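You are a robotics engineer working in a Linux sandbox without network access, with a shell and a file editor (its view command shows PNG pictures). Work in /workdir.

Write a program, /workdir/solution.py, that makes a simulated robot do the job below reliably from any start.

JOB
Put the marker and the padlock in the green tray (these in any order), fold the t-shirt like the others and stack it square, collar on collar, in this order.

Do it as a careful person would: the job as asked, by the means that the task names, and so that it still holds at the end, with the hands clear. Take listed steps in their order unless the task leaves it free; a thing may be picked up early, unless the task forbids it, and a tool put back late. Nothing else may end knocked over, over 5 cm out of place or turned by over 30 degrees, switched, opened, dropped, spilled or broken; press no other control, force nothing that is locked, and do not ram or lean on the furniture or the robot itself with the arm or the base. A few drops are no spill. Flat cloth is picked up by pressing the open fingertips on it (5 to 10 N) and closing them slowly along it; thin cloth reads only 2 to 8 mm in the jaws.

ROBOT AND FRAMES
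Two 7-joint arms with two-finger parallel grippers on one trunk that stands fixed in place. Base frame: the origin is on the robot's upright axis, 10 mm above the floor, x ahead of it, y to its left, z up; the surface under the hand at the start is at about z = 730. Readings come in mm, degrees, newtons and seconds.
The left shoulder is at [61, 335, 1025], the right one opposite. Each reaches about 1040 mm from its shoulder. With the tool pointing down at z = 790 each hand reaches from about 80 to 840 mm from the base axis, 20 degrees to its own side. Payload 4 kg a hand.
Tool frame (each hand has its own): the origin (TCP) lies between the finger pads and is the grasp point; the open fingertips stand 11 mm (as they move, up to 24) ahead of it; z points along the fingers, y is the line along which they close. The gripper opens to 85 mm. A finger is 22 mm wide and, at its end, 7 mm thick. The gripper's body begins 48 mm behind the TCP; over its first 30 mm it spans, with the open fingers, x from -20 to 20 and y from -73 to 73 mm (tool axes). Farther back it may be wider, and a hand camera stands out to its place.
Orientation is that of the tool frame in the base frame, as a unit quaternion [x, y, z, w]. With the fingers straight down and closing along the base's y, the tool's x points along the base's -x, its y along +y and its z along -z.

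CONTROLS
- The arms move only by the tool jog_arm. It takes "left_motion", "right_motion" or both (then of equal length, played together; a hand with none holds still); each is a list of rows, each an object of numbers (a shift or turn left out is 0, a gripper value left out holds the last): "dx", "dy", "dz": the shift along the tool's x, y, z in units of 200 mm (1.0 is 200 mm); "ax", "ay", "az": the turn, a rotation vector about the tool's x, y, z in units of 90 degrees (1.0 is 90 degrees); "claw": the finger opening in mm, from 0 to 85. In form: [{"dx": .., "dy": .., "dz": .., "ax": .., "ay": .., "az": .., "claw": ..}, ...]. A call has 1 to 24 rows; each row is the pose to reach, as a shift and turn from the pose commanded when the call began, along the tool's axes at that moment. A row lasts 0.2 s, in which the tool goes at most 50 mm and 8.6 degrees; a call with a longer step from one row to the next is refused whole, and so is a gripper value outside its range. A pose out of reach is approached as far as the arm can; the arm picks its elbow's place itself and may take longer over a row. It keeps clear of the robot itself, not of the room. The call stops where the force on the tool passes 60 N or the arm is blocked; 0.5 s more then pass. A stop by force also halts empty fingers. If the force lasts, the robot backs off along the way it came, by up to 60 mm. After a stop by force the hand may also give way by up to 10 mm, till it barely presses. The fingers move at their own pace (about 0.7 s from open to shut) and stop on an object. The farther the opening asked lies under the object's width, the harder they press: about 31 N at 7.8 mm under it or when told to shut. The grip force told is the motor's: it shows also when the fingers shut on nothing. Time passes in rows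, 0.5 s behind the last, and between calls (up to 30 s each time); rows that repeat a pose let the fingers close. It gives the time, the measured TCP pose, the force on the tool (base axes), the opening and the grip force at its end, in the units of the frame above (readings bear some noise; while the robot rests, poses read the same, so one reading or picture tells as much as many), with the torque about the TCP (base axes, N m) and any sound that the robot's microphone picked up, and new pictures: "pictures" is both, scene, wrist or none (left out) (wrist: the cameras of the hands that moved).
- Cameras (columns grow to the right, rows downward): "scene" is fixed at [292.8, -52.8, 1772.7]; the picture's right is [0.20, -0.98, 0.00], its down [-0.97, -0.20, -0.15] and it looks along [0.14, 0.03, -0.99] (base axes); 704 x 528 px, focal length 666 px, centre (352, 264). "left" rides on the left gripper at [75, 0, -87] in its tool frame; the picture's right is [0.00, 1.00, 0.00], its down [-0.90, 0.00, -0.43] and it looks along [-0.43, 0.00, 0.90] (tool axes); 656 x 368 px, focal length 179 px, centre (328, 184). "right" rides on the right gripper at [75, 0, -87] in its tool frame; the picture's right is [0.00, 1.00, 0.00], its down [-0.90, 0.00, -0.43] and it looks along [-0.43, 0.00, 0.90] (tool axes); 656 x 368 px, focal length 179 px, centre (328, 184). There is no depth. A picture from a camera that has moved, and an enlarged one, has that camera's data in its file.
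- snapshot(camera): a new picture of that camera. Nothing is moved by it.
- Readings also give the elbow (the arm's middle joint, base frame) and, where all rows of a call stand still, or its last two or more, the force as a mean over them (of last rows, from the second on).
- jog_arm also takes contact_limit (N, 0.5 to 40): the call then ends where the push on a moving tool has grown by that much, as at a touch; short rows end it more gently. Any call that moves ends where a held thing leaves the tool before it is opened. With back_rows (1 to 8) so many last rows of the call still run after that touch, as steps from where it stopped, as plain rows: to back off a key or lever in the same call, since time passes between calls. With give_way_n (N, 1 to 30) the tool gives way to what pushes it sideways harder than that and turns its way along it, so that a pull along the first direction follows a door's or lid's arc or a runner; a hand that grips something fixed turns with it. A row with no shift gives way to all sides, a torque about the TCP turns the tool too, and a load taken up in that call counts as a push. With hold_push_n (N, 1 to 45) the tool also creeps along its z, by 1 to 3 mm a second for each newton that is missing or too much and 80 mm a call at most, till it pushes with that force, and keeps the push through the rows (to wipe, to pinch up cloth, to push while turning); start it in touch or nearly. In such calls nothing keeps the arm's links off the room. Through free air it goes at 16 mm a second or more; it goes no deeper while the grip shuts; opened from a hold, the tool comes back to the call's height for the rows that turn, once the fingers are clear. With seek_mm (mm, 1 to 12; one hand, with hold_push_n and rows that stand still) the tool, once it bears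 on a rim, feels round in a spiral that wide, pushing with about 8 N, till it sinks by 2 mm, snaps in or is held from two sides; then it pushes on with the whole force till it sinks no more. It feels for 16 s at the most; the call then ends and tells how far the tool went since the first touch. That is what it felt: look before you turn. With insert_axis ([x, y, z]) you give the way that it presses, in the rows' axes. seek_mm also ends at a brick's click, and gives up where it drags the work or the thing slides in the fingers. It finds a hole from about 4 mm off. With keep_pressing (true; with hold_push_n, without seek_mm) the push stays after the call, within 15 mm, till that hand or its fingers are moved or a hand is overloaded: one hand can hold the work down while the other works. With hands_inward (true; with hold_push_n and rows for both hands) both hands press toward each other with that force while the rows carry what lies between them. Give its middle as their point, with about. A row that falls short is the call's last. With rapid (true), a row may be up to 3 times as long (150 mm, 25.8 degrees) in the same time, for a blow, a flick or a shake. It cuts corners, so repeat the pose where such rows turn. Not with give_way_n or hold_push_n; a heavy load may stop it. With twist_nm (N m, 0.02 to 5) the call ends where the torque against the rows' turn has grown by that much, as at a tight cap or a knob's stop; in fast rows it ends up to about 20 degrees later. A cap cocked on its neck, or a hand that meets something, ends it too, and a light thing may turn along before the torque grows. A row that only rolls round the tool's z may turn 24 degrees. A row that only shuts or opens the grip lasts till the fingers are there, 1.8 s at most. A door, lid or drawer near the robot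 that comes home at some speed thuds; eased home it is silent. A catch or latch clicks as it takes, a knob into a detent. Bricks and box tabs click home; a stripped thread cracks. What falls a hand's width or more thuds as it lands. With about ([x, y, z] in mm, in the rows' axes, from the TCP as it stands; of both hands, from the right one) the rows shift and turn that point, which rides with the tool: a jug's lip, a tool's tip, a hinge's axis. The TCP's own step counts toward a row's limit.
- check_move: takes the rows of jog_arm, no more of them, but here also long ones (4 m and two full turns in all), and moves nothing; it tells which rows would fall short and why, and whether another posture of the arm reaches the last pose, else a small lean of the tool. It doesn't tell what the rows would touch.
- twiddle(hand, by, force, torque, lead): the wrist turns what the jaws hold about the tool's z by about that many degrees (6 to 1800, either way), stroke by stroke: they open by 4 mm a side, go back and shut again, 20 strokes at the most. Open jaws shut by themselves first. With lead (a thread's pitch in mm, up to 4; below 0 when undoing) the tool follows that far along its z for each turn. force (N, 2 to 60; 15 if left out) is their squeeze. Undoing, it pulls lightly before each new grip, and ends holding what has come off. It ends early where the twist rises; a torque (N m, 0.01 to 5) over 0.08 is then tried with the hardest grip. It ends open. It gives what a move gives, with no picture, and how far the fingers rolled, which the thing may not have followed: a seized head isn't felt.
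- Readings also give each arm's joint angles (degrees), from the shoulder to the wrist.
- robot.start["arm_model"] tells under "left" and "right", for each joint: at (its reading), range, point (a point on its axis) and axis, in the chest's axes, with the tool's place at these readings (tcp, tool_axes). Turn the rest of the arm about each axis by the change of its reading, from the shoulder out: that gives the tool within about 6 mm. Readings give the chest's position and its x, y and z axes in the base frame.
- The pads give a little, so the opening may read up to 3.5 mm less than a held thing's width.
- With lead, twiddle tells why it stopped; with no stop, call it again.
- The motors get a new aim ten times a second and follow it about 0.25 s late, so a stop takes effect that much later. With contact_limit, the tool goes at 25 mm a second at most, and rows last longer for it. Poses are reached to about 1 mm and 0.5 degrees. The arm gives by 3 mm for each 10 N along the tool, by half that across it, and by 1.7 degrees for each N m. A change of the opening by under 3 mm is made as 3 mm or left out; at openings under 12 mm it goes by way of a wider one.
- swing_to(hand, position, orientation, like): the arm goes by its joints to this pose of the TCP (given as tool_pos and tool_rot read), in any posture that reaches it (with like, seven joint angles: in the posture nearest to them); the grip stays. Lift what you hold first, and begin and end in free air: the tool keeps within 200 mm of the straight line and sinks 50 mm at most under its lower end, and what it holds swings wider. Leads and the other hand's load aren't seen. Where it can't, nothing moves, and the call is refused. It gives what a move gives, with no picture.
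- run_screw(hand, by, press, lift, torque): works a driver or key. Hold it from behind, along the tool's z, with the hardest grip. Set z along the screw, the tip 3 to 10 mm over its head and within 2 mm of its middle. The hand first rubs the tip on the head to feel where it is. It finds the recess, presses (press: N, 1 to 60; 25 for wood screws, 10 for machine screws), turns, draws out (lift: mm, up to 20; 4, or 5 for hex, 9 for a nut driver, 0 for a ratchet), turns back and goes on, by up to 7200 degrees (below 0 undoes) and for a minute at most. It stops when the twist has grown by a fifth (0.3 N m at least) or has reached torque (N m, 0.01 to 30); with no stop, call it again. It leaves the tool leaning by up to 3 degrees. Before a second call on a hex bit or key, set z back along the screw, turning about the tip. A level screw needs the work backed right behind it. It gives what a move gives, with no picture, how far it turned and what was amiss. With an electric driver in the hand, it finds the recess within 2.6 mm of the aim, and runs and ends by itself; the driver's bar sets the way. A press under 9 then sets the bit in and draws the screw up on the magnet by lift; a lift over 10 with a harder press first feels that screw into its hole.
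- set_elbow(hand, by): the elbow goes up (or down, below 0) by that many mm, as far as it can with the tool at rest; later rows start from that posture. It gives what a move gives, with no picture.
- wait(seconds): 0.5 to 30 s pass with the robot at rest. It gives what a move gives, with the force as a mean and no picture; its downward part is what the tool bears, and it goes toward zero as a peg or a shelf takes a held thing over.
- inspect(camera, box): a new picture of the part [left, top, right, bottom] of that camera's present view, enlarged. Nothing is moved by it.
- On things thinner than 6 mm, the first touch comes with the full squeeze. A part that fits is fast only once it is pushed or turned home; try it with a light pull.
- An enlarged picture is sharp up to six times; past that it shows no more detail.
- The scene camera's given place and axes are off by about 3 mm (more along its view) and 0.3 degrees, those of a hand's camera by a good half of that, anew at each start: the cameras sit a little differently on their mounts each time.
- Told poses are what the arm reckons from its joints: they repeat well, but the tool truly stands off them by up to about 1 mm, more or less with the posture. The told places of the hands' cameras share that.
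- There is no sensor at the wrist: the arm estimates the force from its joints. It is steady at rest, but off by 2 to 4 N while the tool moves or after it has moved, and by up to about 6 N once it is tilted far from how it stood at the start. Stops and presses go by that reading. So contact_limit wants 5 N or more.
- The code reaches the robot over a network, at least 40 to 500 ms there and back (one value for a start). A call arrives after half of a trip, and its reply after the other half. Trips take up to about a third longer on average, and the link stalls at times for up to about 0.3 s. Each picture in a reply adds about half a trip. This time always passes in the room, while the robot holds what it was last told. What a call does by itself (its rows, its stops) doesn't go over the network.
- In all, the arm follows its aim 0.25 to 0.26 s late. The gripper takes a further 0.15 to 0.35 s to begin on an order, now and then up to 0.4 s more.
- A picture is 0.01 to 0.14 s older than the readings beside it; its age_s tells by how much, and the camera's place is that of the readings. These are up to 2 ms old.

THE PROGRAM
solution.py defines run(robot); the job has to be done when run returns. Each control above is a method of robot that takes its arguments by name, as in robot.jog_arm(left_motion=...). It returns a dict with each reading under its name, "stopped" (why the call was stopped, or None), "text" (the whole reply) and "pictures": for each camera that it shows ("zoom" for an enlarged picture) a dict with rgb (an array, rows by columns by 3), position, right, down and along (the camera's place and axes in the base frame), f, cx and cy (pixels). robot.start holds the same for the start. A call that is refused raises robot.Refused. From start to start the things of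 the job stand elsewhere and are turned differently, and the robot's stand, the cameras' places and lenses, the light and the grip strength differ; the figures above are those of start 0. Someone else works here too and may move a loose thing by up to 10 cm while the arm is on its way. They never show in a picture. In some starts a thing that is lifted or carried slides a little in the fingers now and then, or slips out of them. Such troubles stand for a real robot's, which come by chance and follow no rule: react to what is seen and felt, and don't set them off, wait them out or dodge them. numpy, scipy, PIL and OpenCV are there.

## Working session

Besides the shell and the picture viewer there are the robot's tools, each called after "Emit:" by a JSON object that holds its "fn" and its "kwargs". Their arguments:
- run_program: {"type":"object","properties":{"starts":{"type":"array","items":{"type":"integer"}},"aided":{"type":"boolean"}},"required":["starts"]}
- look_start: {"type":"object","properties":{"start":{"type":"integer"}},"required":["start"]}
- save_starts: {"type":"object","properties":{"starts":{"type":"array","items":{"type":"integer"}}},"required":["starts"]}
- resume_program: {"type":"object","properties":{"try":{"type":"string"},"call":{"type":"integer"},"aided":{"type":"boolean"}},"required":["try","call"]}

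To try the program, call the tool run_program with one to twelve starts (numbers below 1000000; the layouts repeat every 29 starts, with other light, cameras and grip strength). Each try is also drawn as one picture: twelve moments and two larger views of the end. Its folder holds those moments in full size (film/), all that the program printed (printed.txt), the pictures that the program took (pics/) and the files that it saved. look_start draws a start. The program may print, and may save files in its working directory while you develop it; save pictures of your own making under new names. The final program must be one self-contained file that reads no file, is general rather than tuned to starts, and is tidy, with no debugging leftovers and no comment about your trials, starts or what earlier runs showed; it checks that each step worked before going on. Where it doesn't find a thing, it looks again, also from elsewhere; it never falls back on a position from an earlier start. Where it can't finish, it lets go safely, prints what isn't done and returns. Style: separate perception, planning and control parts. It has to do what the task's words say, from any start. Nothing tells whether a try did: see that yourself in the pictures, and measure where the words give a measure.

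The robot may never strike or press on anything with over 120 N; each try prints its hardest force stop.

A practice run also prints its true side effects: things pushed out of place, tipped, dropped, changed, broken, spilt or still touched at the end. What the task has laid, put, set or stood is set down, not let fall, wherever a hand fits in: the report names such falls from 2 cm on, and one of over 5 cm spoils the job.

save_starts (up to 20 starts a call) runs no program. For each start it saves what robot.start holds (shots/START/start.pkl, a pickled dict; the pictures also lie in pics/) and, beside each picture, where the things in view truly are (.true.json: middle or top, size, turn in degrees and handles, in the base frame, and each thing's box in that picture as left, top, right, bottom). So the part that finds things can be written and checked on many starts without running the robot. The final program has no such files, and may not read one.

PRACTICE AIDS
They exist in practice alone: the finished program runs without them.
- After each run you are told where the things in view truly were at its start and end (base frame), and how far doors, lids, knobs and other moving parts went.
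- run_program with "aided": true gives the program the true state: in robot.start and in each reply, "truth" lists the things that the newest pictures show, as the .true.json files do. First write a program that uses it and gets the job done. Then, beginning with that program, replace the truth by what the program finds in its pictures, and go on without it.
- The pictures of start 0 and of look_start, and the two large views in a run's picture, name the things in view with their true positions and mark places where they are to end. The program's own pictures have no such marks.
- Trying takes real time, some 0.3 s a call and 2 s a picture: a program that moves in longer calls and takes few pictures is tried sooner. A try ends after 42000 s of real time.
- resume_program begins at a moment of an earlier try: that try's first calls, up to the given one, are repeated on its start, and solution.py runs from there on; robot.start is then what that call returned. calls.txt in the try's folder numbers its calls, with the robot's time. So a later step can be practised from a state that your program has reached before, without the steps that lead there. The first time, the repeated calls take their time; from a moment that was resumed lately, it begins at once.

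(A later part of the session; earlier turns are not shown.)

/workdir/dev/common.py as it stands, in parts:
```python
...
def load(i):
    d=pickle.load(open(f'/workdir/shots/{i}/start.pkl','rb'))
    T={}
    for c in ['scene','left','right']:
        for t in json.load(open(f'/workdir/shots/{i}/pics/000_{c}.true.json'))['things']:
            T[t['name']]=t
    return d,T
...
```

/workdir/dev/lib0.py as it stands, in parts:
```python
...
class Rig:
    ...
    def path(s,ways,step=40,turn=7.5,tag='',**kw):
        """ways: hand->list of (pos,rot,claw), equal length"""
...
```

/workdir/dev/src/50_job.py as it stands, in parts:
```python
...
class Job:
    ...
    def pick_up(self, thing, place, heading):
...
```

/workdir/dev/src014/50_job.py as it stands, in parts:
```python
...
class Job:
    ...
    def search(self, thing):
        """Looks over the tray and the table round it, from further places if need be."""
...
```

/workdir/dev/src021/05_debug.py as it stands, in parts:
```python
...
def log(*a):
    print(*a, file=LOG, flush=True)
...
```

```bash
cd /workdir && cat dev/src/50_job.py; cat dev/build.py dev/ed.py
```

```text
# ---------------------------------------------------------------------------------------
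# The job
# ---------------------------------------------------------------------------------------

# `grip_at` is the place along the thing where it is `width` wide; `berth` is how far from the tray's middle it goes.
Thing = namedtuple("Thing", "name look length width grip_at berth")
THINGS = (Thing("padlock", padlock_look, 65.0, 40.0, -16.0, (41.0, 15.0)),
          Thing("marker", marker_look, 120.0, 18.0, 0.0, (12.0, 24.0)))
TRIES = 4


class Job:
    def __init__(self, arms):
        self.arms = arms
        self.table = TABLE_HEIGHTS.mean()
        self.shirt = self.pile = self.tray = self.area = self.fold_width = None
        self.tray_shift, self.pile_shift = np.zeros(3), 0.0

    # Looking

    def view(self, **poses):
        """Takes the hands to these poses and returns their cameras' pictures."""
        self.arms.travel(poses)
        return [self.arms.look(hand) for hand in poses]

    def view_length(self, frame, v):
        """Pictures of a garment whose hem is in the origin of `frame`, taken over the line `v`."""
        left, right = both_hands(viewpoint("left", frame(170, v)), viewpoint("right", frame(540, v - 60)))
        return self.view(left=left, right=right)

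    def view_pile(self, aside=0.0):
        frame = self.pile.frame
        return [self.view(right=viewpoint("right", frame(aside, v), 310, frame.yaw))[0] for v in (110, -50)]

    @staticmethod
    def perceive(look_and_find):
        """Calls `look_and_find(aside)`; if it finds nothing, again with the viewpoints that far aside."""
        for aside in (0.0, 50.0):
            with suppress(NotSeen):
                return look_and_find(aside)
            log("    ! not seen")  #DBG
        return look_and_find(-50.0)

    def scan_table(self, aside):
        pictures = []
        for x in (400, 660, 920):
            pictures += self.view(**survey_poses(x + aside, aside))
        self.table = find_table_height(pictures)
        self.shirt = find_shirt(pictures, self.table)
        self.tray = find_tray(pictures, self.table)
        self.area = table_round(self.tray, self.shirt)
        self.pile = fit_box(find_garments(pictures, self.table + 30)[1], self.shirt.frame.yaw)
        log("table", self.table, "shirt", self.shirt.frame.origin, "%.1f %.0f %.0f" % (self.shirt.frame.yaw, *self.shirt[1:3]), self.shirt.cuff)  #DBG

    def measure_pile(self):
        self.pile = self.perceive(lambda aside: find_pile(self.view_pile(aside), self.pile, self.table))
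        log("pile", self.pile.frame.origin, "%.1f %.0f %.0f" % (self.pile.frame.yaw, *self.pile[1:3]))  #DBG

    def survey(self):
        """Finds the table's height, the shirt, the pile and the tray."""
        for hand in reversed(HANDS):
            self.arms.swing(hand, survey_poses(400, 0)[hand])
        self.perceive(self.scan_table)
        self.measure_pile()
        self.fold_width = self.pile.width - NARROWER

    # The marker and the padlock

    def find_things(self):
        """Looks over the tray and the table round it, from further places if need be."""
        places = {}
        for offset, height in (((-90, 30), 340), ((-130, 150), 220), ((-130, -80), 220), ((0, 0), 160), ((130, 50), 260)):
            pictures = self.view(left=viewpoint("left", self.tray.frame.origin + [*offset, 0], height))
            if height > 300:
                with suppress(NotSeen):
                    self.tray = find_tray(pictures, self.table)
            for thing in THINGS:
                places[thing] = places.get(thing) or find_thing(pictures, thing.look, self.area, self.tray.frame.origin, 380)
            if all(places.values()):
                return places
        raise NotSeen("the " + " and the ".join(thing.name for thing in THINGS if not places[thing]) + " cannot be seen")

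    def close_in(self, thing, place):
        """Hovers over the thing, following it if it is moved. Returns its place and the hand's heading."""
        for _ in range(TRIES):
            heading = nearest_angle(place.yaw, bearing(place.origin - SHOULDERS["left"]) / 2, 180)
            pictures = self.view(left=grip_pose(place, thing.grip_at, heading, 85, WIDE_OPEN))
            expected, place = place, find_thing(pictures, thing.look, self.area, place.origin, 130)
            if not place:
                raise NotSeen(f"the {thing.name} is no longer where it was")
            log(thing.name, place.origin, place.yaw, place.score)  #DBG
            if np.linalg.norm(place.origin - expected.origin) < 12:
                break
        return place, nearest_angle(place.yaw, heading, 180)

    def nudge_tray(self, shift):
        start, end = nudge_poses(self.tray, shift)
        self.arms.move({"left": [shifted(start, UP * 50, start.opening)] * 3 + [start]})
        self.arms.move({"left": [end, shifted(end, -8 * unit(shift))]}, pace=6)
        self.arms.rise("left", 70)
        self.tray_shift = self.tray_shift + shift

    def pick_up(self, thing, place, heading):
        arms = self.arms
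        arms.move({"left": [grip_pose(place, thing.grip_at, heading, height, thing.width + 2 * PLAY)
                            for height in (55, TRAY_RIM)]})
        if not arms.touch_down("left", TRAY_RIM + 14) or arms.pose("left").tip[2] > self.table + 6:
            raise Trouble(f"the fingers did not come down beside the {thing.name}")
        arms.set_opening("left", 0, rise=3 + thing.width / 10)
        if abs(arms.opening("left") + 1 - thing.width) > 5:
            raise Trouble(f"the jaws read {arms.opening('left')} mm, which is not the {thing.name}")
        arms.move({"left": [grip_pose(place, thing.grip_at, heading, CARRY_HEIGHT)]}, pace=25, holding=True)

    def set_down(self, thing, place, yaw_in_hand):
        """Carries the held thing low over the table and lowers it till it rests along the frame `place`."""
        arms = self.arms
        heading = nearest_angle(place.yaw, bearing(arms.pose("left").rotation.apply([1, 0, 0])) / 2 - 20, 180)
        place = Frame(place.origin, heading + yaw_in_hand)
        arms.move({"left": [grip_pose(place, thing.grip_at, heading, height)
                            for height in (CARRY_HEIGHT, CARRY_HEIGHT, TRAY_RIM + 6)]}, holding=True)
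        if not arms.touch_down("left", TRAY_RIM + 14) or arms.pose("left").tip[2] > self.table + TRAY_RIM - 6:
            raise Trouble(f"the {thing.name} did not come to rest inside the tray")
        arms.let_go("left")

    def move_to_tray(self, thing, place, other):
        """One attempt. If it fails with the thing in the hand, the thing is put back."""
        arms = self.arms
        place, heading = self.close_in(thing, place)
        shift = tray_shift_needed(self.tray, thing, place)
        if shift.any() and np.linalg.norm(self.tray_shift + shift) < 45:
            say("nudge", shift)  #DBG
            self.nudge_tray(shift)
            return
        try:
            self.pick_up(thing, place, heading)
            self.set_down(thing, berth(self.tray, thing, other), place.yaw - heading)
        except Trouble:
            arms.rise("left", max(self.table + CARRY_HEIGHT - arms.pose("left").tip[2], 0))
            if arms.holds_something("left"):
                arms.move({"left": [grip_pose(place, thing.grip_at, heading, height) for height in (CARRY_HEIGHT, TRAY_RIM)]})
                arms.touch_down("left", TRAY_RIM + 14)
                arms.let_go("left")
            raise

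    def put_things_in_tray(self):
        """Takes the things in turn, so that one which lies in the other's way is cleared first."""
        places = self.find_things()
        for thing, other in [THINGS, THINGS[::-1]] * (TRIES + 2):
            if not in_tray(self.tray, thing, places[thing]):
                try:
                    self.move_to_tray(thing, places[thing], places[other])
                except Trouble as trouble:
                    say(f"Trying again: {trouble}.")
                places = self.find_things()
        self.check_tray(places)

    def check_tray(self, places):
        for thing, place in places.items():
            if not in_tray(self.tray, thing, place):
                raise Trouble(f"the {thing.name} is not in the tray")

    # The t-shirt

    def take_cloth(self, plan, anchor, opening, push, least):
        """Pinches the cloth at `plan(attempt)`; a hand that reads under `least` mm spreads it out and tries again."""
        arms, hands = self.arms, HANDS
        for attempt in range(TRIES):
            arms.pinch({hand: plan(attempt)[hand] for hand in hands}, anchor, opening, push)
            say("pinch", [self.arms.opening(h) for h in HANDS], np.array([self.arms.pose(h).tip[2] - self.table for h in HANDS]))  #DBG
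            hands = [hand for hand in hands if arms.opening(hand) < least]
            if not hands:
                return
            arms.unpinch(hands, anchor, opening, push)
        raise Trouble("the cloth could not be pinched up")

    def lay_down(self, ways, sweep, clearances=(0, 0)):
        """Lays the cloth down and lets go. If one hand loses it this late, the other finishes the move."""
        self.arms.move(ways)
        self.arms.move(release_ways(self.arms.poses(), sweep, clearances))

    def persist(self, step):
        """Does a step with the cloth. If that fails, the cloth is laid back, and after a slip the step starts anew."""
        for tries_left in reversed(range(TRIES)):
            try:
                return step()
            except Trouble as trouble:
                if any(map(self.arms.holds_something, HANDS)):
                    self.arms.retrace()
                    self.arms.move(release_ways(self.arms.poses(), np.zeros(3)))
                if not tries_left or not isinstance(trouble, Slipped):
                    raise
                say(f"Trying again: {trouble}.")

    def fold_left_side(self):
        arms = self.arms
        checkpoint(self)  #DBG
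        shirt = self.perceive(lambda aside: find_shirt(self.view_length(self.shirt.frame, 120 + aside), self.table))
        if abs(shirt.width - self.shirt.width) > 30 or np.linalg.norm(shirt.cuff - self.shirt.cuff) > 60:
            raise Trouble("the t-shirt no longer lies spread out")
        self.shirt = shirt
        log("shirt", self.shirt.frame.origin, "%.1f %.0f %.0f" % (self.shirt.frame.yaw, *self.shirt[1:3]), self.shirt.cuff)  #DBG
        self.take_cloth(lambda attempt: side_fold_grips(shirt, 5 * attempt), -shirt.frame.left, 40, 7, 1.5)
        rise, fall = side_fold_ways(shirt, arms.poses(), self.fold_width)
        arms.move(rise, holding=True)
        self.lay_down(fall, -50 * shirt.frame.left)

    def turn_over(self):
        """Turns the shirt over onto its right side. Returns the site of the strip."""
        arms, shirt, width = self.arms, self.shirt, self.fold_width
        checkpoint(self)  #DBG
        crease = self.perceive(lambda aside: find_crease(self.view_length(shirt.frame, 120 + aside), shirt))
        say("want %.0f crease %.0f %.0f" % (width / 2, crease(30), crease(640)))  #DBG
        report(self, shirt.frame)  #DBG
        if max(abs(crease(u) - width / 2) for u in (0, shirt.length)) > 50:
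            raise Trouble("the t-shirt's left side is not folded in")
        site = strip_site(shirt, self.tray, width)
        self.take_cloth(lambda attempt: crease_grips(shirt, crease - 5 * attempt), -shirt.frame.left, 40, 7, 1.8)
        held = arms.poses()
        grips = {hand: turn(UP, site.yaw - shirt.frame.yaw) * held[hand].rotation for hand in HANDS}
        arms.move(hoist_ways(shirt, held, site, width), holding=True)
        fold = (find_flap(arms.look("left"), site, width) + crease)(125) + shirt.width / 2 - width
        say("flap edge %.1f" % fold); report(self, site)  #DBG
        self.lay_down(turn_over_ways(site, fold, arms.poses(), grips, width), -40 * site.left)
        return site

    def slide_pile(self, distance):
        """Slides the pile to its left (or right, below 0) with the fingertips of the right hand."""
        start, end = push_poses(self.pile, self.table, -np.sign(distance), abs(distance))
        self.arms.move({"right": [shifted(start, UP * 130, start.opening), start]})
        self.arms.move({"right": [end]}, pace=12)
        self.pile = self.pile._replace(frame=Frame(self.pile.frame(0, distance), self.pile.frame.yaw))
        self.pile_shift += distance
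        back = 20 * unit(start.tip - end.tip)
        self.arms.move({"right": [shifted(end, back), shifted(end, back + UP * 130)]})

    def stack(self, site):
        arms, shirt = self.arms, self.shirt
        checkpoint(self, site)  #DBG
        middle = site(shirt.length / 2, -self.fold_width / 2, 5)
        strip = self.perceive(lambda aside: find_folded(self.view_length(site, aside - 80), Frame(middle, site.yaw)))
        l, r = side_lines(site.local(outline_near([arms.look(h) for h in HANDS], self.table + 5, middle)), 20, 640)  #DBG
        say("strip %.0f x %.0f" % strip[1:], "hem %.0f %.0f shoulder %.0f %.0f" % (l(30), r(30), l(640), r(640)))  #DBG
        report(self, strip.frame)  #DBG
        if abs(strip.width - self.fold_width) > 50 or abs(strip.length - shirt.length) > 60:
            raise Trouble("the t-shirt does not lie in a strip as wide as the pile")
        slide = slide_needed(self.pile, strip)
        log("slide", slide)  #DBG
        if slide:
            self.slide_pile(slide)
        self.measure_pile()
        front = strip.length / 2 + 14
        h_trial(self, strip)  #DBG
        self.take_cloth(lambda attempt: waist_grips(strip, strip.length / 2 - front, 7 * attempt), ANCHOR * strip.frame.ahead, WAIST_OPENING, WAIST_PUSH, 3)
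        checkpoint(self, strip, front)  #DBG
        lift, carry, lay = stacking_ways(arms.poses(), strip, self.pile, front - WAIST_OPENING / 2)
        for ways in (lift, carry):
            arms.move(ways, holding=True)
            arms.look("left"); arms.look("right"); report(self, self.pile.frame)  #DBG
        self.lay_down(lay, -(WAIST_OPENING / 2 + 8) * self.pile.frame.ahead, (11, 0))

    def check_stack(self):
        pile = self.pile
        top = Frame(pile.frame(0, 0, 8), pile.frame.yaw)
        stack = self.perceive(lambda aside: find_folded(self.view_pile(aside), top))
        say("stacked", pile.frame.local(stack.frame.origin), "%.1f %.0f %.0f" % (stack.frame.yaw - pile.frame.yaw, *stack[1:]))  #DBG
        report(self, pile.frame); final_views(self)  #DBG
        overhang = np.abs(top.local(stack.frame.origin)[:2]) + np.subtract(stack[1:], pile[1:]) / 2
        if overhang.max() > 25:
            raise Trouble(f"the t-shirt overhangs the pile by {overhang.max():.0f} mm")

    def fold_and_stack(self):
        self.persist(self.fold_left_side)
        site = self.persist(self.turn_over)
        self.persist(lambda: self.stack(site))
        self.stand_back("left")
        with suppress(Trouble): self.check_stack()
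        h_pat(self)  #DBG

    # Finishing

    def stand_back(self, hand):
        """Lets go of what the hand may still hold, and takes it up and to its own side."""
        if self.arms.holds_something(hand):
            self.arms.rise(hand, min(self.table + 80 - self.arms.pose(hand).tip[2], 0))
            self.arms.touch_down(hand, 46)
            self.arms.let_go(hand)
        self.arms.rise(hand, max(self.table + 100 - self.arms.pose(hand).tip[2], 0))
        self.arms.travel({hand: survey_poses(400, 0)[hand]})

    def tidy_up(self):
        self.stand_back("left")
        self.stand_back("right")
        if self.pile_shift:
            self.slide_pile(-self.pile_shift)
            self.stand_back("right")
            final_views(self, "returned")  #DBG


def run(robot):
    job = Job(Arms(robot))
    steps = [("finding the things", job.survey),
             ("putting the marker and the padlock in the tray", job.put_things_in_tray),
             ("folding and stacking the t-shirt", job.fold_and_stack)]
    steps = debug_steps(job, steps)  #DBG
    for index, (_, step) in enumerate(steps):
        try:
            step()
        except Trouble as trouble:
            say(f"Not done: {', '.join(name for name, _ in steps[index:])} ({trouble}).")
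            break
    try:
        job.tidy_up()
    except Trouble as trouble:
        say(f"Not done: putting the pile back and clearing the hands ({trouble}).")
import sys,glob;sys.path[:0]=['dev']
from common import load
src=''.join(open(f).read() for f in sorted(glob.glob('dev/src/*.py')))
src+=open('dev/hooks.py').read()
var=eval(sys.argv[1]) if len(sys.argv)>1 else {}
if var:
    tab={}
    for ks,v in var.items():
        for k in ks:tab.setdefault(tuple(map(float,load(k)[0]['pictures']['scene']['position'])),{}).update(v)
    src+=f'''
_run=run
def run(robot):
    V={tab!r}
    v=next((V[k] for k in V if np.linalg.norm(np.subtract(k,robot.start["pictures"]["scene"]["position"]))<.3),{{}});say(v);globals().update(v)
    _run(robot)
'''
open('solution.py','w').write(src)
def edit(name,*pairs):
    p='/workdir/dev/src/'+name;s=open(p).read()
    for x in pairs:
        if len(x)==2:
            assert s.count(x[0])==1,(s.count(x[0]),x[0]);s=s.replace(*x)
        else:
            a=s.index(x[0]);b=s.index(x[1],a) if x[1] else len(s);s=s[:a]+x[2]+s[b:]
    open(p,'w').write(s)
```

```bash
cd /workdir && cat dev/hooks.py | head -120; cat dev/w.sh dev/lg.sh; for s in 39 82 68; do echo == $s; cat runs/024_start$s/printed.txt | head -30; grep -n "stroke" -A1 runs/024_start$s/log.txt | tail -8 | cut -c1-330; done
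```

```text
def put_at(job, thing, target):
    places = job.find_things()
    place, heading = job.close_in(thing, places[thing])
    job.pick_up(thing, place, heading)
    job.set_down(thing, target, place.yaw - heading)
def h_wall(job):
    job.survey(); job.find_things(); t = job.tray.frame
    for k, u, v, yaw in SETUP:
        try: put_at(job, THINGS[k], Frame(t(u, v), t.yaw + yaw))
        except Trouble as e: say("setup", e); job.arms.rise("left", 60)
    if PUSH: job.nudge_tray(t(*PUSH) - t.origin); job.tray_shift = np.zeros(3)
    say("set up")
    job.put_things_in_tray()
PAT = [(12, -20), (3, -15)]
def h_pat(job):
    pile = job.pile; f = pile.frame
    def measure():
        P = [job.view(right=viewpoint("right", f(0, v), 280, f.yaw))[0] for v in (130, -130)]
        local = f.local(outline_near(P, f.origin[2] + 4, f.origin)); res = {}
        for side in (1, -1):
            k = np.argmax(side * local[:, 1]); res[side] = (side * local[k, 1] - pile.width / 2, local[k, 0])
        say("over", *[np.array(x) for x in res.values()], "ends %.0f %.0f" % (-local[:, 0].min() - pile.length / 2, local[:, 0].max() - pile.length / 2))
        return res
    did = 0
    for side, (over, u) in measure().items():
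        if over > 99:
            u = min(u, pile.length / 2 - 70); did = 1
            way = [(over + 12, 110), (over + 12, -24)] + PAT + [(PAT[-1][0] + 22, PAT[-1][1]), (PAT[-1][0] + 22, 110)]
            poses = [reachable("right", f(u, side * (pile.width / 2 + 11 + o), h), tool(f.yaw - 90), 50) for o, h in way]
            job.arms.move({"right": poses[:2]}); job.arms.move({"right": poses[2:-1]}, pace=8); job.arms.move({"right": poses[-1:]})
    if did:
        measure(); final_views(job, "patted")

def peek(job, tag, cam="right"):
    job.arms.call("snapshot", camera=cam)
    for t in job.arms.readings.get("truth") or []:
        if t["name"] == "blue t-shirt": say(tag, *job.pile.frame.local(t["own_corners"]).astype(int), "neck", job.pile.frame.local(t["neck"]).astype(int))
def h_stack(job):
    arms = job.arms; strip, front = job.extra; arms.shut = dict.fromkeys(HANDS, True)
    lift, carry, lay = stacking_ways(arms.poses(), strip, job.pile, front - WAIST_OPENING / 2)
    arms.move(lift, holding=True); peek(job, "lift")
    arms.move(carry, holding=True); peek(job, "carry")
    for _ in range(WAITS): arms.call("wait", seconds=0.5); peek(job, "wait")
    arms.move(lay); peek(job, "lay"); arms.look("left")
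    arms.move(release_ways(arms.poses(), -40 * job.pile.frame.ahead, (11, 0))); peek(job, "rel")
    job.stand_back("left")
    with suppress(Trouble): job.check_stack()
    h_pat(job)
WAITS = 0
def h_rel(job):
    arms = job.arms; arms.shut = dict.fromkeys(HANDS, True); held = arms.poses(); out = -job.pile.frame.ahead
    say([job.pile.frame.local(held[h].tip) for h in HANDS], [held[h].rotation.apply(UP) @ job.pile.frame.axes.T * 100 for h in HANDS])
    arms.move(as_ways([[shifted(held[h], out * s[0] + UP * s[1], s[2]) for h, s in zip(HANDS, pair)] for pair in zip(*REL)])); peek(job, "rel")
    job.stand_back("left")
    with suppress(Trouble): job.check_stack()
    h_pat(job)

FORCE_RETRY = False
TRIAL = []
def h_trial(job, strip):
    for u, (anchor, opening, push) in zip((-125, -225), TRIAL):
        job.arms.pinch(waist_grips(strip, u, 0), anchor * strip.frame.ahead, opening, push)
        say("trial", u, anchor, opening, push, [job.arms.opening(h) for h in HANDS])
        job.arms.unpinch(HANDS, anchor * strip.frame.ahead, opening, push)
        job.arms.move({h: [shifted(job.arms.pose(h), UP * 70)] for h in HANDS})
    if TRIAL: job.arms.look("left")
def h_restack(job):
    job.pile_shift = 0.0; job.measure_pile = lambda: None
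    globals()["slide_needed"] = lambda *a: 0
    strip, front = job.extra; h_trial(job, strip)
    job.take_cloth(lambda attempt: waist_grips(strip, strip.length / 2 - front, 7 * attempt), ANCHOR * strip.frame.ahead, WAIST_OPENING, WAIST_PUSH, 5.8)
    h_stack(job)
#!/bin/bash
for s in "$@"; do echo == $s; awk '/^shirt /{f=1} f' /workdir/runs/$s/log.txt | grep " pinch<\|move<pinch\|move<stack\|move<turn\|move<fold\|lay_down" | sed 's/ wall [0-9]*//; s/\. / /g; s/\.\]/]/g; s/  */ /g; s/<[a-z_<>]* / /; s/ q\[[^]]*\]//g' | cut -c1-170 ; done
#!/bin/bash
# lg.sh run from to
awk -v a=$2 -v b=$3 '/^[0-9]+ /{n=$1} n>=a&&n<=b' /workdir/runs/$1/log.txt | grep -v " look<\|! taken\|    ! stopped" | sed 's/stopped in row \([0-9]*\) (\([a-z]*\) hand): the \([a-z]* [a-z]* [a-z]*\)[^[]* \([lr]\)\[/STOP\1 \2 \3 \4[/; s/ wall [0-9]*//; s/\. / /g; s/\.\]/]/g; s/  */ /g' | cut -c1-${4:-200}
== 39
{}
pinch [4.8, 4.0] [11. 10.]
want 136 crease 142 131
pinch [3.6, 3.2] [12. 12.]
flap edge 50.0
strip 687 x 273 hem -1 -278 shoulder 6 -262
pinch [36.0, 36.0] [17. 14.]
stacked [1. 1. 8.] -0.1 339 266
over [ 3. 88.] [  6. 136.] ends -5 -4
85:55 stroke<pinch<take_cloth<turn_over<persis 16 t=120.1 wall 748  l[342.  21. 741.] F[1. 2. 7.] w3.6 q[ 43.  40.  -7. 112.  10.  29. -58.] r[970.  26. 750.] F[-3. -3.  8.] w3.2 q[ 26.  85.   6.  25.  23.  19. -35.]
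86:56 stroke<pinch<take_cloth<turn_over<persis 1 t=121.0 wall 780  l[342.  20. 753.] F[1. 2. 0.] w3.6 q[ 42.  38.  -8. 112.  10.  31. -58.] r[968.  24. 752.] F[-0. -0.  1.] w3.2 q[ 26.  85.   5.  26.  23.  20. -34.]
87-pinch [3.6, 3.2] [12. 12.]
--
118:74 stroke<pinch<take_cloth<stack<<lambda><p 20 t=158.5 wall 1229 stopped in row 12 (right hand): the held thing left the tool; the commanded pose is now the measured one l[644. -56. 745.] F[-0.  0.  3.] w26.0 q[ 10.  68. -36.  57.  16.  52.  60.] r[ 637. -201.  741.] F[3. 2. 1.] w42.8 q[ 19.  55.  13.  74. -13.  52. -96.]
119-    ! stopped in row 12 (right hand): the held thing left the tool; the commanded pose is now the measured one
120:75 stroke<pinch<take_cloth<stack<<lambda><p 1 t=160.0 wall 1274  l[644. -56. 758.] F[ 1. -1.  1.] w36.0 q[ 10.  67. -36.  57.  16.  53.  60.] r[ 637. -201.  755.] F[2. 1. 0.] w36.0 q[ 19.  54.  13.  74. -13.  54. -96.]
121-pinch [36.0, 36.0] [17. 14.]
== 82
{'WAIST_OPENING': 80, 'INSET': (54, 54), 'ROLL': 20}
Trying again: the jaws read 0.0 mm, which is not the marker.
pinch [4.4, 4.8] [19. 19.]
want 138 crease 145 141
pinch [3.9, 2.8] [22. 24.]
flap edge 30.5
strip 702 x 271 hem -12 -285 shoulder -19 -288
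pinch [61.2, 59.1] [22. 18.]
stacked [2. 1. 8.] -0.1 339 267
over [  3. 113.] [  6. 110.] ends -6 -4
98:63 stroke<pinch<take_cloth<turn_over<persis 16 t=117.5 wall 642  l[336.   6. 734.] F[0. 0. 7.] w3.9 q[ 58.  41.  13. 112. -17.  29. -28.] r[962. -49. 742.] F[-2.  1.  8.] w2.8 q[ 20.  82.  -4.  31.  32.  25. -36.]
99:64 stroke<pinch<take_cloth<turn_over<persis 1 t=119.1 wall 697  l[335.   7. 746.] F[-1.  1. -2.] w3.9 q[ 59.  39.  13. 111. -16.  31. -29.] r[960. -52. 747.] F[-0.  1. -1.] w2.8 q[ 20.  81.  -4.  31.  31.  26. -35.]
100-pinch [3.9, 2.8] [22. 24.]
--
131:82 stroke<pinch<take_cloth<stack<<lambda><p 23 t=154.9 wall 1150 stopped in row 11 (left hand): the held thing left the tool; the commanded pose is now the measured one l[640. -71. 732.] F[0. 1. 0.] w67.2 q[ 19.  66. -14.  55. -11.  52.  78.] r[ 625. -233.  730.] F[-0.  0.  5.] w60.5 q[ 14.  54.   9.  79. -10.  48. -99.]
132-    ! stopped in row 11 (left hand): the held thing left the tool; the commanded pose is now the measured one
133:83 stroke<pinch<take_cloth<stack<<lambda><p 1 t=156.9 wall 1199  l[640. -70. 745.] F[-1.  1. -1.] w61.2 q[ 19.  65. -14.  55. -10.  53.  77.] r[ 624. -234.  741.] F[ 0.  2. -2.] w59.1 q[ 14.  52.   9.  79.  -9.  49. -99.]
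134-pinch [61.2, 59.1] [22. 18.]
== 68
{'WAIST_OPENING': 80, 'INSET': (54, 54), 'ROLL': 20}
pinch [3.6, 4.3] [19. 21.]
want 136 crease 144 135
pinch [2.8, 3.2] [22. 25.]
flap edge 23.3
strip 694 x 266 hem -12 -276 shoulder -18 -287
pinch [58.8, 60.1] [22. 16.]
stacked [2. 2. 8.] -0.2 339 266
over [  3. 119.] [  5. 120.] ends -6 -4
85:55 stroke<pinch<take_cloth<turn_over<persis 16 t=117.8 wall 801  l[339.  24. 747.] F[2. 2. 8.] w3.2 q[ 41.  39. -10. 113.  13.  29. -60.] r[965.  30. 755.] F[-4.  1.  6.] w3.2 q[ 26.  83.   5.  31.  37.  14. -48.]
86:56 stroke<pinch<take_cloth<turn_over<persis 1 t=119.5 wall 858  l[339.  24. 760.] F[2. 0. 2.] w2.8 q[ 41.  37. -10. 112.  12.  31. -60.] r[965.  28. 763.] F[-2. -2. -2.] w3.2 q[ 26.  82.   3.  31.  36.  16. -46.]
87-pinch [2.8, 3.2] [22. 25.]
--
126:78 stroke<pinch<take_cloth<stack<<lambda><p 23 t=173.5 wall 1351 stopped in row 11 (right hand): the held thing left the tool; the commanded pose is now the measured one l[651. -67. 747.] F[-1.  2.  5.] w59.2 q[ 10.  71. -41.  51.  21.  57.  61.] r[ 639. -223.  740.] F[-0.  0.  4.] w62.4 q[ 28.  58.  36.  75. -36.  58. -81.]
127-    ! stopped in row 11 (right hand): the held thing left the tool; the commanded pose is now the measured one
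128:79 stroke<pinch<take_cloth<stack<<lambda><p 1 t=175.1 wall 1400  l[651. -67. 760.] F[-1.  1.  1.] w58.8 q[ 10.  70. -41.  51.  20.  58.  61.] r[ 639. -225.  753.] F[-0.  1. -1.] w60.1 q[ 28.  57.  36.  75. -36.  59. -81.]
129-pinch [58.8, 60.1] [22. 16.]
```

```bash
cd /workdir && for d in runs/024_start* runs/021_start*; do echo -n "$d "; grep -m1 "^table" $d/log.txt | cut -c1-14 | tr '\n' ' '; grep "touch_down<pick_up" $d/log.txt | sed -E 's/.* l\[([^]]*)\].*/\1/' | awk '{printf "%s ", $3}'; grep "^pinch" $d/printed.txt | tr '\n' ' '; echo; done; ls runs/024_start82; cat dev/common.py
```

```text
runs/024_start31 table 732.5 sh 725. 730. pinch [3.6, 3.6] [10. 12.] pinch [4.0, 3.2] [12. 17.] pinch [8.5, 7.5] [11.  9.] 
runs/024_start36 table 744.5 sh 736. 740. pinch [4.1, 4.4] [11. 16.] pinch [3.7, 3.1] [13. 25.] pinch [6.8, 6.8] [13.  7.] 
runs/024_start39 table 740.5 sh 731. 735. pinch [4.8, 4.0] [11. 10.] pinch [3.6, 3.2] [12. 12.] pinch [36.0, 36.0] [17. 14.] 
runs/024_start41 table 736.5 sh 727. 732. pinch [4.0, 3.2] [ 9. 10.] pinch [3.6, 3.6] [ 9. 16.] pinch [7.9, 7.9] [7. 9.] 
runs/024_start46 table 748.5 sh 741. 746. pinch [3.5, 3.5] [13. 11.] pinch [4.3, 3.2] [14. 13.] pinch [8.1, 8.1] [ 9. 10.] 
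runs/024_start53 table 735.5 sh 728. 732. pinch [4.0, 4.4] [11. 21.] pinch [4.4, 4.4] [13. 16.] pinch [7.3, 7.7] [ 9. 11.] 
runs/024_start60 table 738.5 sh 750. 738. 734. pinch [4.3, 3.7] [14. 12.] pinch [3.1, 3.1] [14. 14.] pinch [9.3, 7.1] [16. 13.] 
runs/024_start65 table 738.5 sh 734. 738. pinch [3.5, 3.5] [14. 18.] pinch [3.5, 3.2] [16. 21.] pinch [8.1, 8.9] [14. 12.] 
runs/024_start68 table 737.5 sh 736. 741. pinch [3.6, 4.3] [19. 21.] pinch [2.8, 3.2] [22. 25.] pinch [58.8, 60.1] [22. 16.] 
runs/024_start70 table 741.5 sh 734. 738. pinch [4.1, 4.1] [10. 13.] pinch [3.6, 2.7] [12. 17.] pinch [14.5, 11.6] [19. 16.] 
runs/024_start75 table 734.5 sh 728. 732. pinch [3.6, 3.2] [13. 10.] pinch [3.6, 3.6] [15. 15.] pinch [7.2, 9.7] [12. 10.] 
runs/024_start82 table 723.5 sh 724. 728. 728. pinch [4.4, 4.8] [19. 19.] pinch [3.9, 2.8] [22. 24.] pinch [61.2, 59.1] [22. 18.] 
runs/021_start0 table 728.5 sh 725. 729. pinch [3.9, 3.9] [14. 14.] pinch [3.7, 2.8] [17. 18.] pinch [6.4, 7.1] [13. 12.] 
runs/021_start11 table 728.5 sh 725. 729. pinch [4.3, 4.7] [15. 17.] pinch [3.5, 3.1] [17. 25.] pinch [11.7, 8.2] [13. 13.] 
runs/021_start12 table 733.5 sh 726. 730. pinch [4.0, 3.6] [10. 15.] pinch [4.0, 3.6] [11. 20.] pinch [6.8, 7.2] [8. 9.] 
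runs/021_start15 table 734.5 sh 728. 730. pinch [5.2, 4.0] [11. 10.] pinch [3.6, 3.2] [12. 12.] pinch [8.0, 7.2] [9. 7.] 
runs/021_start17 table 750.5 sh 743. 747. 743. pinch [3.6, 4.0] [11. 14.] pinch [2.3, 2.7] [14. 12.] pinch [5.7, 4.0] [13.  8.] pinch [5.7, 5.7] [13.  8.] 
runs/021_start18 table 734.5 sh 729. 733. pinch [3.6, 4.4] [13. 20.] pinch [3.6, 2.8] [16. 24.] pinch [6.4, 7.2] [11. 11.] 
runs/021_start19 table 734.5 sh 730. 734. pinch [4.2, 3.4] [14. 17.] pinch [4.2, 3.4] [15. 20.] pinch [8.4, 7.2] [13. 16.] 
runs/021_start2 table 731.5 sh 727. 732. 728. pinch [3.8, 3.5] [14. 15.] pinch [3.5, 2.9] [16. 21.] pinch [7.7, 6.1] [12. 11.] 
runs/021_start24 table 729.5 sh 724. 729. 724. 729. pinch [3.5, 4.5] [15. 21.] pinch [2.6, 3.2] [17. 17.] pinch [4.8, 4.5] [15. 10.] pinch [10.9, 7.7] [14.  8.] 
runs/021_start26 table 738.5 sh 728. 733. pinch [4.3, 3.6] [ 9. 13.] pinch [4.1, 3.2] [10. 15.] pinch [7.1, 6.9] [8. 9.] 
runs/021_start27 table 743.5 sh 739. 743. pinch [4.9, 3.4] [13. 12.] pinch [3.4, 2.7] [14. 14.] pinch [7.6, 6.8] [10. 12.] 
runs/021_start28 table 748.5 sh 742. 746. pinch [4.0, 4.0] [12. 10.] pinch [3.5, 3.2] [13. 17.] pinch [7.2, 6.8] [10. 10.] 
calls.txt
film
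film.png
final.pkl
log.txt
pics
printed.txt
returned.pkl
solution.py
states.txt
import pickle,json,numpy as np,cv2
def load(i):
    d=pickle.load(open(f'/workdir/shots/{i}/start.pkl','rb'))
    T={}
    for c in ['scene','left','right']:
        for t in json.load(open(f'/workdir/shots/{i}/pics/000_{c}.true.json'))['things']:
            T[t['name']]=t
    return d,T
def loadpic(path):
    j=json.load(open(path[:-4]+'.json'))
    j={k:(np.array(v,float) if isinstance(v,list) else v) for k,v in j.items()}
    j['rgb']=cv2.imread(path)[:,:,::-1].copy()
    return j
def shirt_frame(T):
    s=T['blue t-shirt'];oc=np.array(s['own_corners'])
    o=(oc[0]+oc[1])[:2]/2
    u=np.array(s['neck'][:2])-o;u/=np.linalg.norm(u)
    return o,u,np.array([-u[1],u[0]])
def project(p,P):
    d=P-np.array(p['position'])
    z=d@np.array(p['along'])
    z=np.where(z<1,1e-3,z)
    return p['cx']+p['f']*(d@np.array(p['right']))/z, p['cy']+p['f']*(d@np.array(p['down']))/z
def ortho(p,z,o,u,v,ur=(-120,850),vr=(-800,800),s=1.0,grid=True):
    U,V=np.meshgrid(np.arange(ur[1],ur[0],-s),np.arange(vr[1],vr[0],-s),indexing='ij')
    P=np.stack([o[0]+U*u[0]+V*v[0],o[1]+U*u[1]+V*v[1],U*0+z],-1)
    a,b=project(p,P)
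    im=cv2.remap(p['rgb'],(a-.5).astype('f4'),(b-.5).astype('f4'),cv2.INTER_CUBIC)
    if grid:
        for x in range(-1000,1300,100):
            r=int((ur[1]-x)/s);cv2.line(im,(0,r),(12,r),(255,255,0),1);cv2.putText(im,str(x),(14,r+4),0,.4,(255,0,0),1)
            for y in range(-1300,1300,100):
                c=int((vr[1]-y)/s);cv2.drawMarker(im,(c,r),(255,0,0),0,7,1)
        for y in range(-1300,1300,100):
            c=int((vr[1]-y)/s);cv2.putText(im,str(y),(c-12,12),0,.4,(255,0,0),1)
    return im
```

```bash
cd /workdir && cat > dev/tz.py <<'E'
import sys,glob,re;sys.path[:0]=['dev']
from common import *
for d in sorted(glob.glob('runs/02[14]_start*')+glob.glob('runs/01[4-9]_start*')):
    k=int(d.split('start')[1].split('_')[0])
    try: _,T=load(k)
    except Exception as e: continue
    L=open(d+'/log.txt').read()
    m=re.search(r'^table (\S+)',L,re.M)
    if not m: continue
    t=float(m.group(1)); s=T['blue t-shirt']
    z=np.array(s['own_corners'])[:,2].mean()
    td=[(float(x.split()[2]),float(w)) for x,w in re.findall(r'touch_down<pick_up.* l\[([^]]*)\] F\[[^]]*\] w(\S+)',L)]
    p=re.findall(r'^pile \[([^]]*)\]',L,re.M)
    pt=max(v['top_z'] for n,v in T.items() if 'fold' in n or 'pile' in n) if any('fold' in n or 'pile' in n for n in T) else np.nan
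    print(d[5:],'true %.1f est %+.1f'%(z,t-z),' '.join('%+.0f(w%.0f)'%(a-z,w) for a,w in td),'| pile',[round(float(x.split()[2])-pt) for x in p],'%.0f'%(pt-z))
print(list(T))
E
python dev/tz.py
```

```text
Traceback (most recent call last):
  File "/workdir/dev/tz.py", line 15, in <module>
    print(d[5:],'true %.1f est %+.1f'%(z,t-z),' '.join('%+.0f(w%.0f)'%(a-z,w) for a,w in td),'| pile',[round(float(x.split()[2])-pt) for x in p],'%.0f'%(pt-z))
                                                                                                       ~~~~~^^^^^^^^^^^^^^^^^^^^^^^^
ValueError: cannot convert float NaN to integer
```

```bash
cd /workdir && python -c "
import sys;sys.path[:0]=['dev']
from common import *
_,T=load(82)
for n,v in T.items(): print(n,v)
"
```

```text
marker {'name': 'marker', 'centre': [443.0, 327.0, 740.0], 'size': [120.0, 19.0, 19.0], 'yaw': -138.0, 'tilt': 0, 'foot_top_z': [730.0, 749.0], 'box': [514, 108, 543, 158]}
finds {'name': 'finds', 'top': [562.0, 257.0, 734.0], 'size': [174.0, 114.0], 'yaw': -95.0}
padlock {'name': 'padlock', 'centre': [343.0, 341.0, 738.0], 'size': [40.0, 65.0, 16.0], 'yaw': -38.0, 'tilt': 0, 'foot_top_z': [730.0, 746.0], 'box': [540, 56, 578, 94]}
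blue t-shirt {'name': 'blue t-shirt', 'centre': [661.0, -144.0, 732.0], 'corners': [[318.0, 137.0, 732.0], [273.0, -358.0, 732.0], [800.0, -530.0, 732.0], [867.0, 211.0, 732.0]], 'top_z': 737.0, 'own_corners': [[273.0, -358.0, 732.0], [318.0, 137.0, 732.0], [876.0, 200.0, 732.0], [810.0, -521.0, 732.0]], 'lies_open': 1.0, 'neck': [973.0, -172.0, 732.0], 'box': [173, 31, 454, 298]}
green tray {'name': 'green tray', 'centre': [562.0, 257.0, 745.0], 'size': [180.0, 120.0, 30.0], 'yaw': -95.0, 'tilt': 0, 'foot_top_z': [730.0, 760.0], 'box': [430, 158, 532, 214]}
```

```bash
cd /workdir && cat > dev/tz.py <<'E'
import sys,glob,re;sys.path[:0]=['dev']
from common import *
for d in sorted(glob.glob('runs/02[14]_start*')+glob.glob('runs/01[4-9]_start*')):
    try: k=int(d.split('start')[1].split('_')[0]);_,T=load(k)
    except Exception as e: continue
    L=open(d+'/log.txt').read()
    m=re.search(r'^table (\S+)',L,re.M)
    if not m: continue
    t=float(m.group(1)); z=T['green tray']['foot_top_z'][0]
    td=[(float(x.split()[2]),float(f.split()[2]),float(w)) for x,f,w in re.findall(r'touch_down<pick_up.* l\[([^]]*)\] F\[([^]]*)\] w(\S+)',L)]
    p=re.findall(r'^pile \[([^]]*)\] (\S+) (\S+) (\S+)',L,re.M)
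    print(d[5:],'true %.0f est %+.1f'%(z,t-z),' '.join('%+.0f/F%.0f/w%.0f'%(a-z,f,w) for a,f,w in td),'| pile',*['%.0f %sx%s'%(float(x[0].split()[2])-z,x[2],x[3]) for x in p])
E
python dev/tz.py
```

```text
014_start1 true 733 est +0.5 -6/F0/w64 -2/F-1/w42 | pile 41 353x277 43 352x272
014_start10 true 732 est +0.5 -6/F2/w64 -2/F2/w42 | pile 44 350x275
014_start12 true 732 est +1.5 -6/F1/w64 +23/F2/w64 +24/F2/w64 +23/F1/w64 +24/F-0/w64 | pile 42 351x276
014_start18 true 735 est +0.5 -6/F2/w64 -2/F0/w42 | pile 47 352x275 45 350x272
014_start2 true 734 est -1.5 -6/F2/w64 -6/F3/w64 -2/F3/w42 | pile 44 353x276
014_start20 true 731 est -0.5 -6/F4/w63 -2/F2/w42 | pile 41 353x276 41 354x277
014_start21 true 732 est +0.5 -5/F1/w64 -2/F1/w42 | pile 42 351x276 42 351x276
014_start24 true 730 est -0.5 -6/F4/w64 -1/F2/w42 | pile 46 352x276 44 355x278
014_start25 true 748 est +0.5 -6/F1/w64 -2/F-0/w42 | pile 48 353x277 48 353x271
014_start3 true 741 est -2.5 -6/F2/w64 -6/F1/w64 -2/F1/w43 | pile 45 352x276 43 351x272
014_start7 true 741 est -1.5 -6/F2/w64 -2/F2/w42 | pile 39 353x276
014_start9 true 737 est -3.5 -6/F2/w64 -1/F2/w42 | pile 39 354x277 39 354x276
015_start10 true 732 est +0.5 -6/F2/w64 -1/F1/w42 | pile 46 350x275
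015_start12 true 732 est +1.5 -6/F-2/w64 -2/F-1/w42 | pile 42 351x276
015_start2 true 734 est -2.5 -6/F3/w64 -2/F3/w42 | pile 44 352x276 44 351x272
015_start20 true 731 est -0.5 -6/F2/w64 -2/F1/w42 | pile 41 353x276
015_start21 true 732 est +0.5 -5/F2/w64 -2/F1/w42 | pile 42 355x276
015_start23 true 744 est +1.5 -2/F1/w42 -7/F1/w64 | pile 46 353x277
015_start25 true 748 est +0.5 -6/F1/w64 -2/F0/w42 | pile 46 353x277 48 352x272
015_start3 true 741 est -3.5 -6/F3/w64 -2/F0/w42 | pile 45 352x276
015_start4 true 745 est +0.5 -6/F1/w64 -2/F0/w42 -6/F1/w64 | pile 37 353x277
015_start5 true 734 est -1.5 -2/F2/w42 -2/F3/w43 -6/F2/w64 | pile 40 353x277
015_start6 true 741 est -0.5 -6/F1/w64 -2/F1/w42 | pile 43 354x277
015_start7 true 741 est -1.5 -6/F2/w64 -2/F1/w42 | pile 41 353x276 39 354x277
016_start0 true 730 est -1.5 -5/F2/w64 -1/F2/w42 | pile 44 352x274 44 351x271
016_start10 true 732 est +0.5 -6/F-0/w64 -2/F1/w42 | pile 44 350x275 44 353x276
016_start12 true 732 est +1.5 -6/F-1/w64 -2/F3/w42 | pile 42 351x276 40 352x273
016_start13 true 732 est +3.5 -6/F1/w64 -2/F0/w42 | pile 46 352x275 44 352x275
016_start14 true 747 est -1.5 -5/F1/w64 -2/F1/w42 | pile 39 352x278 39 354x276
016_start20 true 731 est -0.5 -6/F4/w63 -2/F2/w42 | pile 41 353x276 41 353x277
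016_start21 true 732 est +0.5 -5/F1/w65 -2/F1/w42 | pile 42 351x276 44 351x274
016_start23 true 744 est +1.5 -7/F0/w64 -2/F0/w42 | pile 46 352x277 46 353x274
016_start25 true 748 est -0.5 -6/F-1/w64 -2/F1/w42 | pile 46 354x277 46 353x273
016_start3 true 741 est -3.5 -6/F2/w64 -2/F1/w42 -6/F2/w64 | pile 43 353x277 45 351x272
016_start4 true 745 est +1.5 -6/F1/w64 -2/F1/w42 | pile 39 351x276 37 351x275
016_start5 true 734 est -1.5 -6/F3/w64 -2/F2/w42 | pile 38 355x278 38 356x277
017_start0 true 730 est -1.5 -6/F2/w64 -1/F2/w42 | pile 44 352x274 44 350x271
017_start1 true 733 est +0.5 -6/F-1/w64 -2/F-1/w42 | pile 43 352x276 41 354x273
017_start12 true 732 est +1.5 -6/F-0/w64 -2/F1/w42 | pile 42 353x276 42 350x272
017_start16 true 738 est -0.5 -6/F2/w64 -2/F1/w42 | pile 40 354x277 40 353x273
017_start18 true 735 est -0.5 -6/F2/w64 -2/F1/w42 | pile 47 352x275 45 351x271
017_start2 true 734 est -2.5 -6/F2/w64 -2/F3/w42 | pile 44 352x276 44 353x273
017_start22 true 741 est +0.5 -6/F2/w64 -2/F-0/w42 | pile 41 355x278 41 353x272
017_start24 true 730 est -0.5 -6/F2/w64 -1/F2/w42 | pile 44 353x277 46 352x277
017_start5 true 734 est -1.5 -6/F3/w64 +15/F3/w42 -2/F2/w42 | pile 38 354x278 36 355x276
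017_start6 true 741 est -0.5 -7/F1/w64 -2/F1/w42 | pile 41 354x278 41 354x274
017_start8 true 740 est +2.5 -6/F0/w64 -2/F-0/w42 | pile 44 352x277 44 354x282
017_start9 true 737 est -3.5 -6/F0/w64 -1/F2/w42 | pile 37 355x278 37 355x274
021_start0 true 730 est -1.5 -5/F2/w64 -1/F2/w42 | pile 44 352x274 44 350x278
021_start11 true 731 est -2.5 -6/F1/w64 -2/F1/w42 | pile 43 354x276 41 354x273
021_start12 true 732 est +1.5 -6/F1/w64 -2/F1/w42 | pile 42 351x275 40 353x273
021_start15 true 732 est +2.5 -4/F6/w56 -2/F1/w42 | pile 42 353x275 42 351x272
021_start17 true 749 est +1.5 -6/F2/w64 -2/F2/w42 -6/F-0/w64 | pile 37 352x277 37 354x277
021_start18 true 735 est -0.5 -6/F2/w64 -2/F0/w42 | pile 47 351x275 45 350x271
021_start19 true 736 est -1.5 -6/F0/w64 -2/F1/w42 | pile 42 353x276 40 352x273
021_start2 true 734 est -2.5 -7/F3/w64 -2/F3/w42 -6/F3/w64 | pile 44 352x276 44 353x274
021_start24 true 730 est -0.5 -6/F2/w64 -1/F3/w42 -6/F5/w64 -1/F4/w42 | pile 44 353x277 44 353x274
021_start26 true 734 est +4.5 -6/F2/w64 -1/F2/w42 | pile 44 352x277 46 352x272
021_start27 true 745 est -1.5 -6/F1/w64 -2/F0/w43 | pile 41 354x278 43 352x277
021_start28 true 748 est +0.5 -6/F3/w64 -2/F2/w42 | pile 44 353x276 42 352x273
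024_start31 true 731 est +1.5 -6/F1/w64 -1/F2/w42 | pile 41 353x278 41 353x277
024_start36 true 741 est +3.5 -5/F2/w64 -1/F2/w42 | pile 43 355x278 43 354x274
024_start39 true 737 est +3.5 -6/F3/w64 -2/F2/w42 | pile 43 353x277 43 353x272
024_start41 true 733 est +3.5 -6/F1/w64 -1/F1/w42 | pile 43 353x277 45 352x276
024_start46 true 748 est +0.5 -7/F1/w64 -2/F1/w42 | pile 46 350x276 44 351x272
024_start53 true 734 est +1.5 -6/F1/w64 -2/F1/w42 | pile 40 353x276 40 352x272
024_start60 true 740 est -1.5 +10/F2/w64 -2/F0/w42 -6/F2/w64 | pile 44 352x276 42 351x276
024_start65 true 740 est -1.5 -6/F2/w64 -2/F2/w42 | pile 38 355x277 36 354x275
024_start68 true 743 est -5.5 -7/F4/w64 -2/F4/w42 | pile 41 352x275 41 351x272
024_start70 true 740 est +1.5 -6/F2/w64 -2/F2/w42 | pile 42 354x278 44 352x284
024_start75 true 734 est +0.5 -6/F2/w64 -2/F1/w42 | pile 42 352x276 42 352x272
024_start82 true 730 est -6.5 -6/F0/w64 -2/F2/w42 -2/F0/w42 | pile 36 357x280 40 353x273
```

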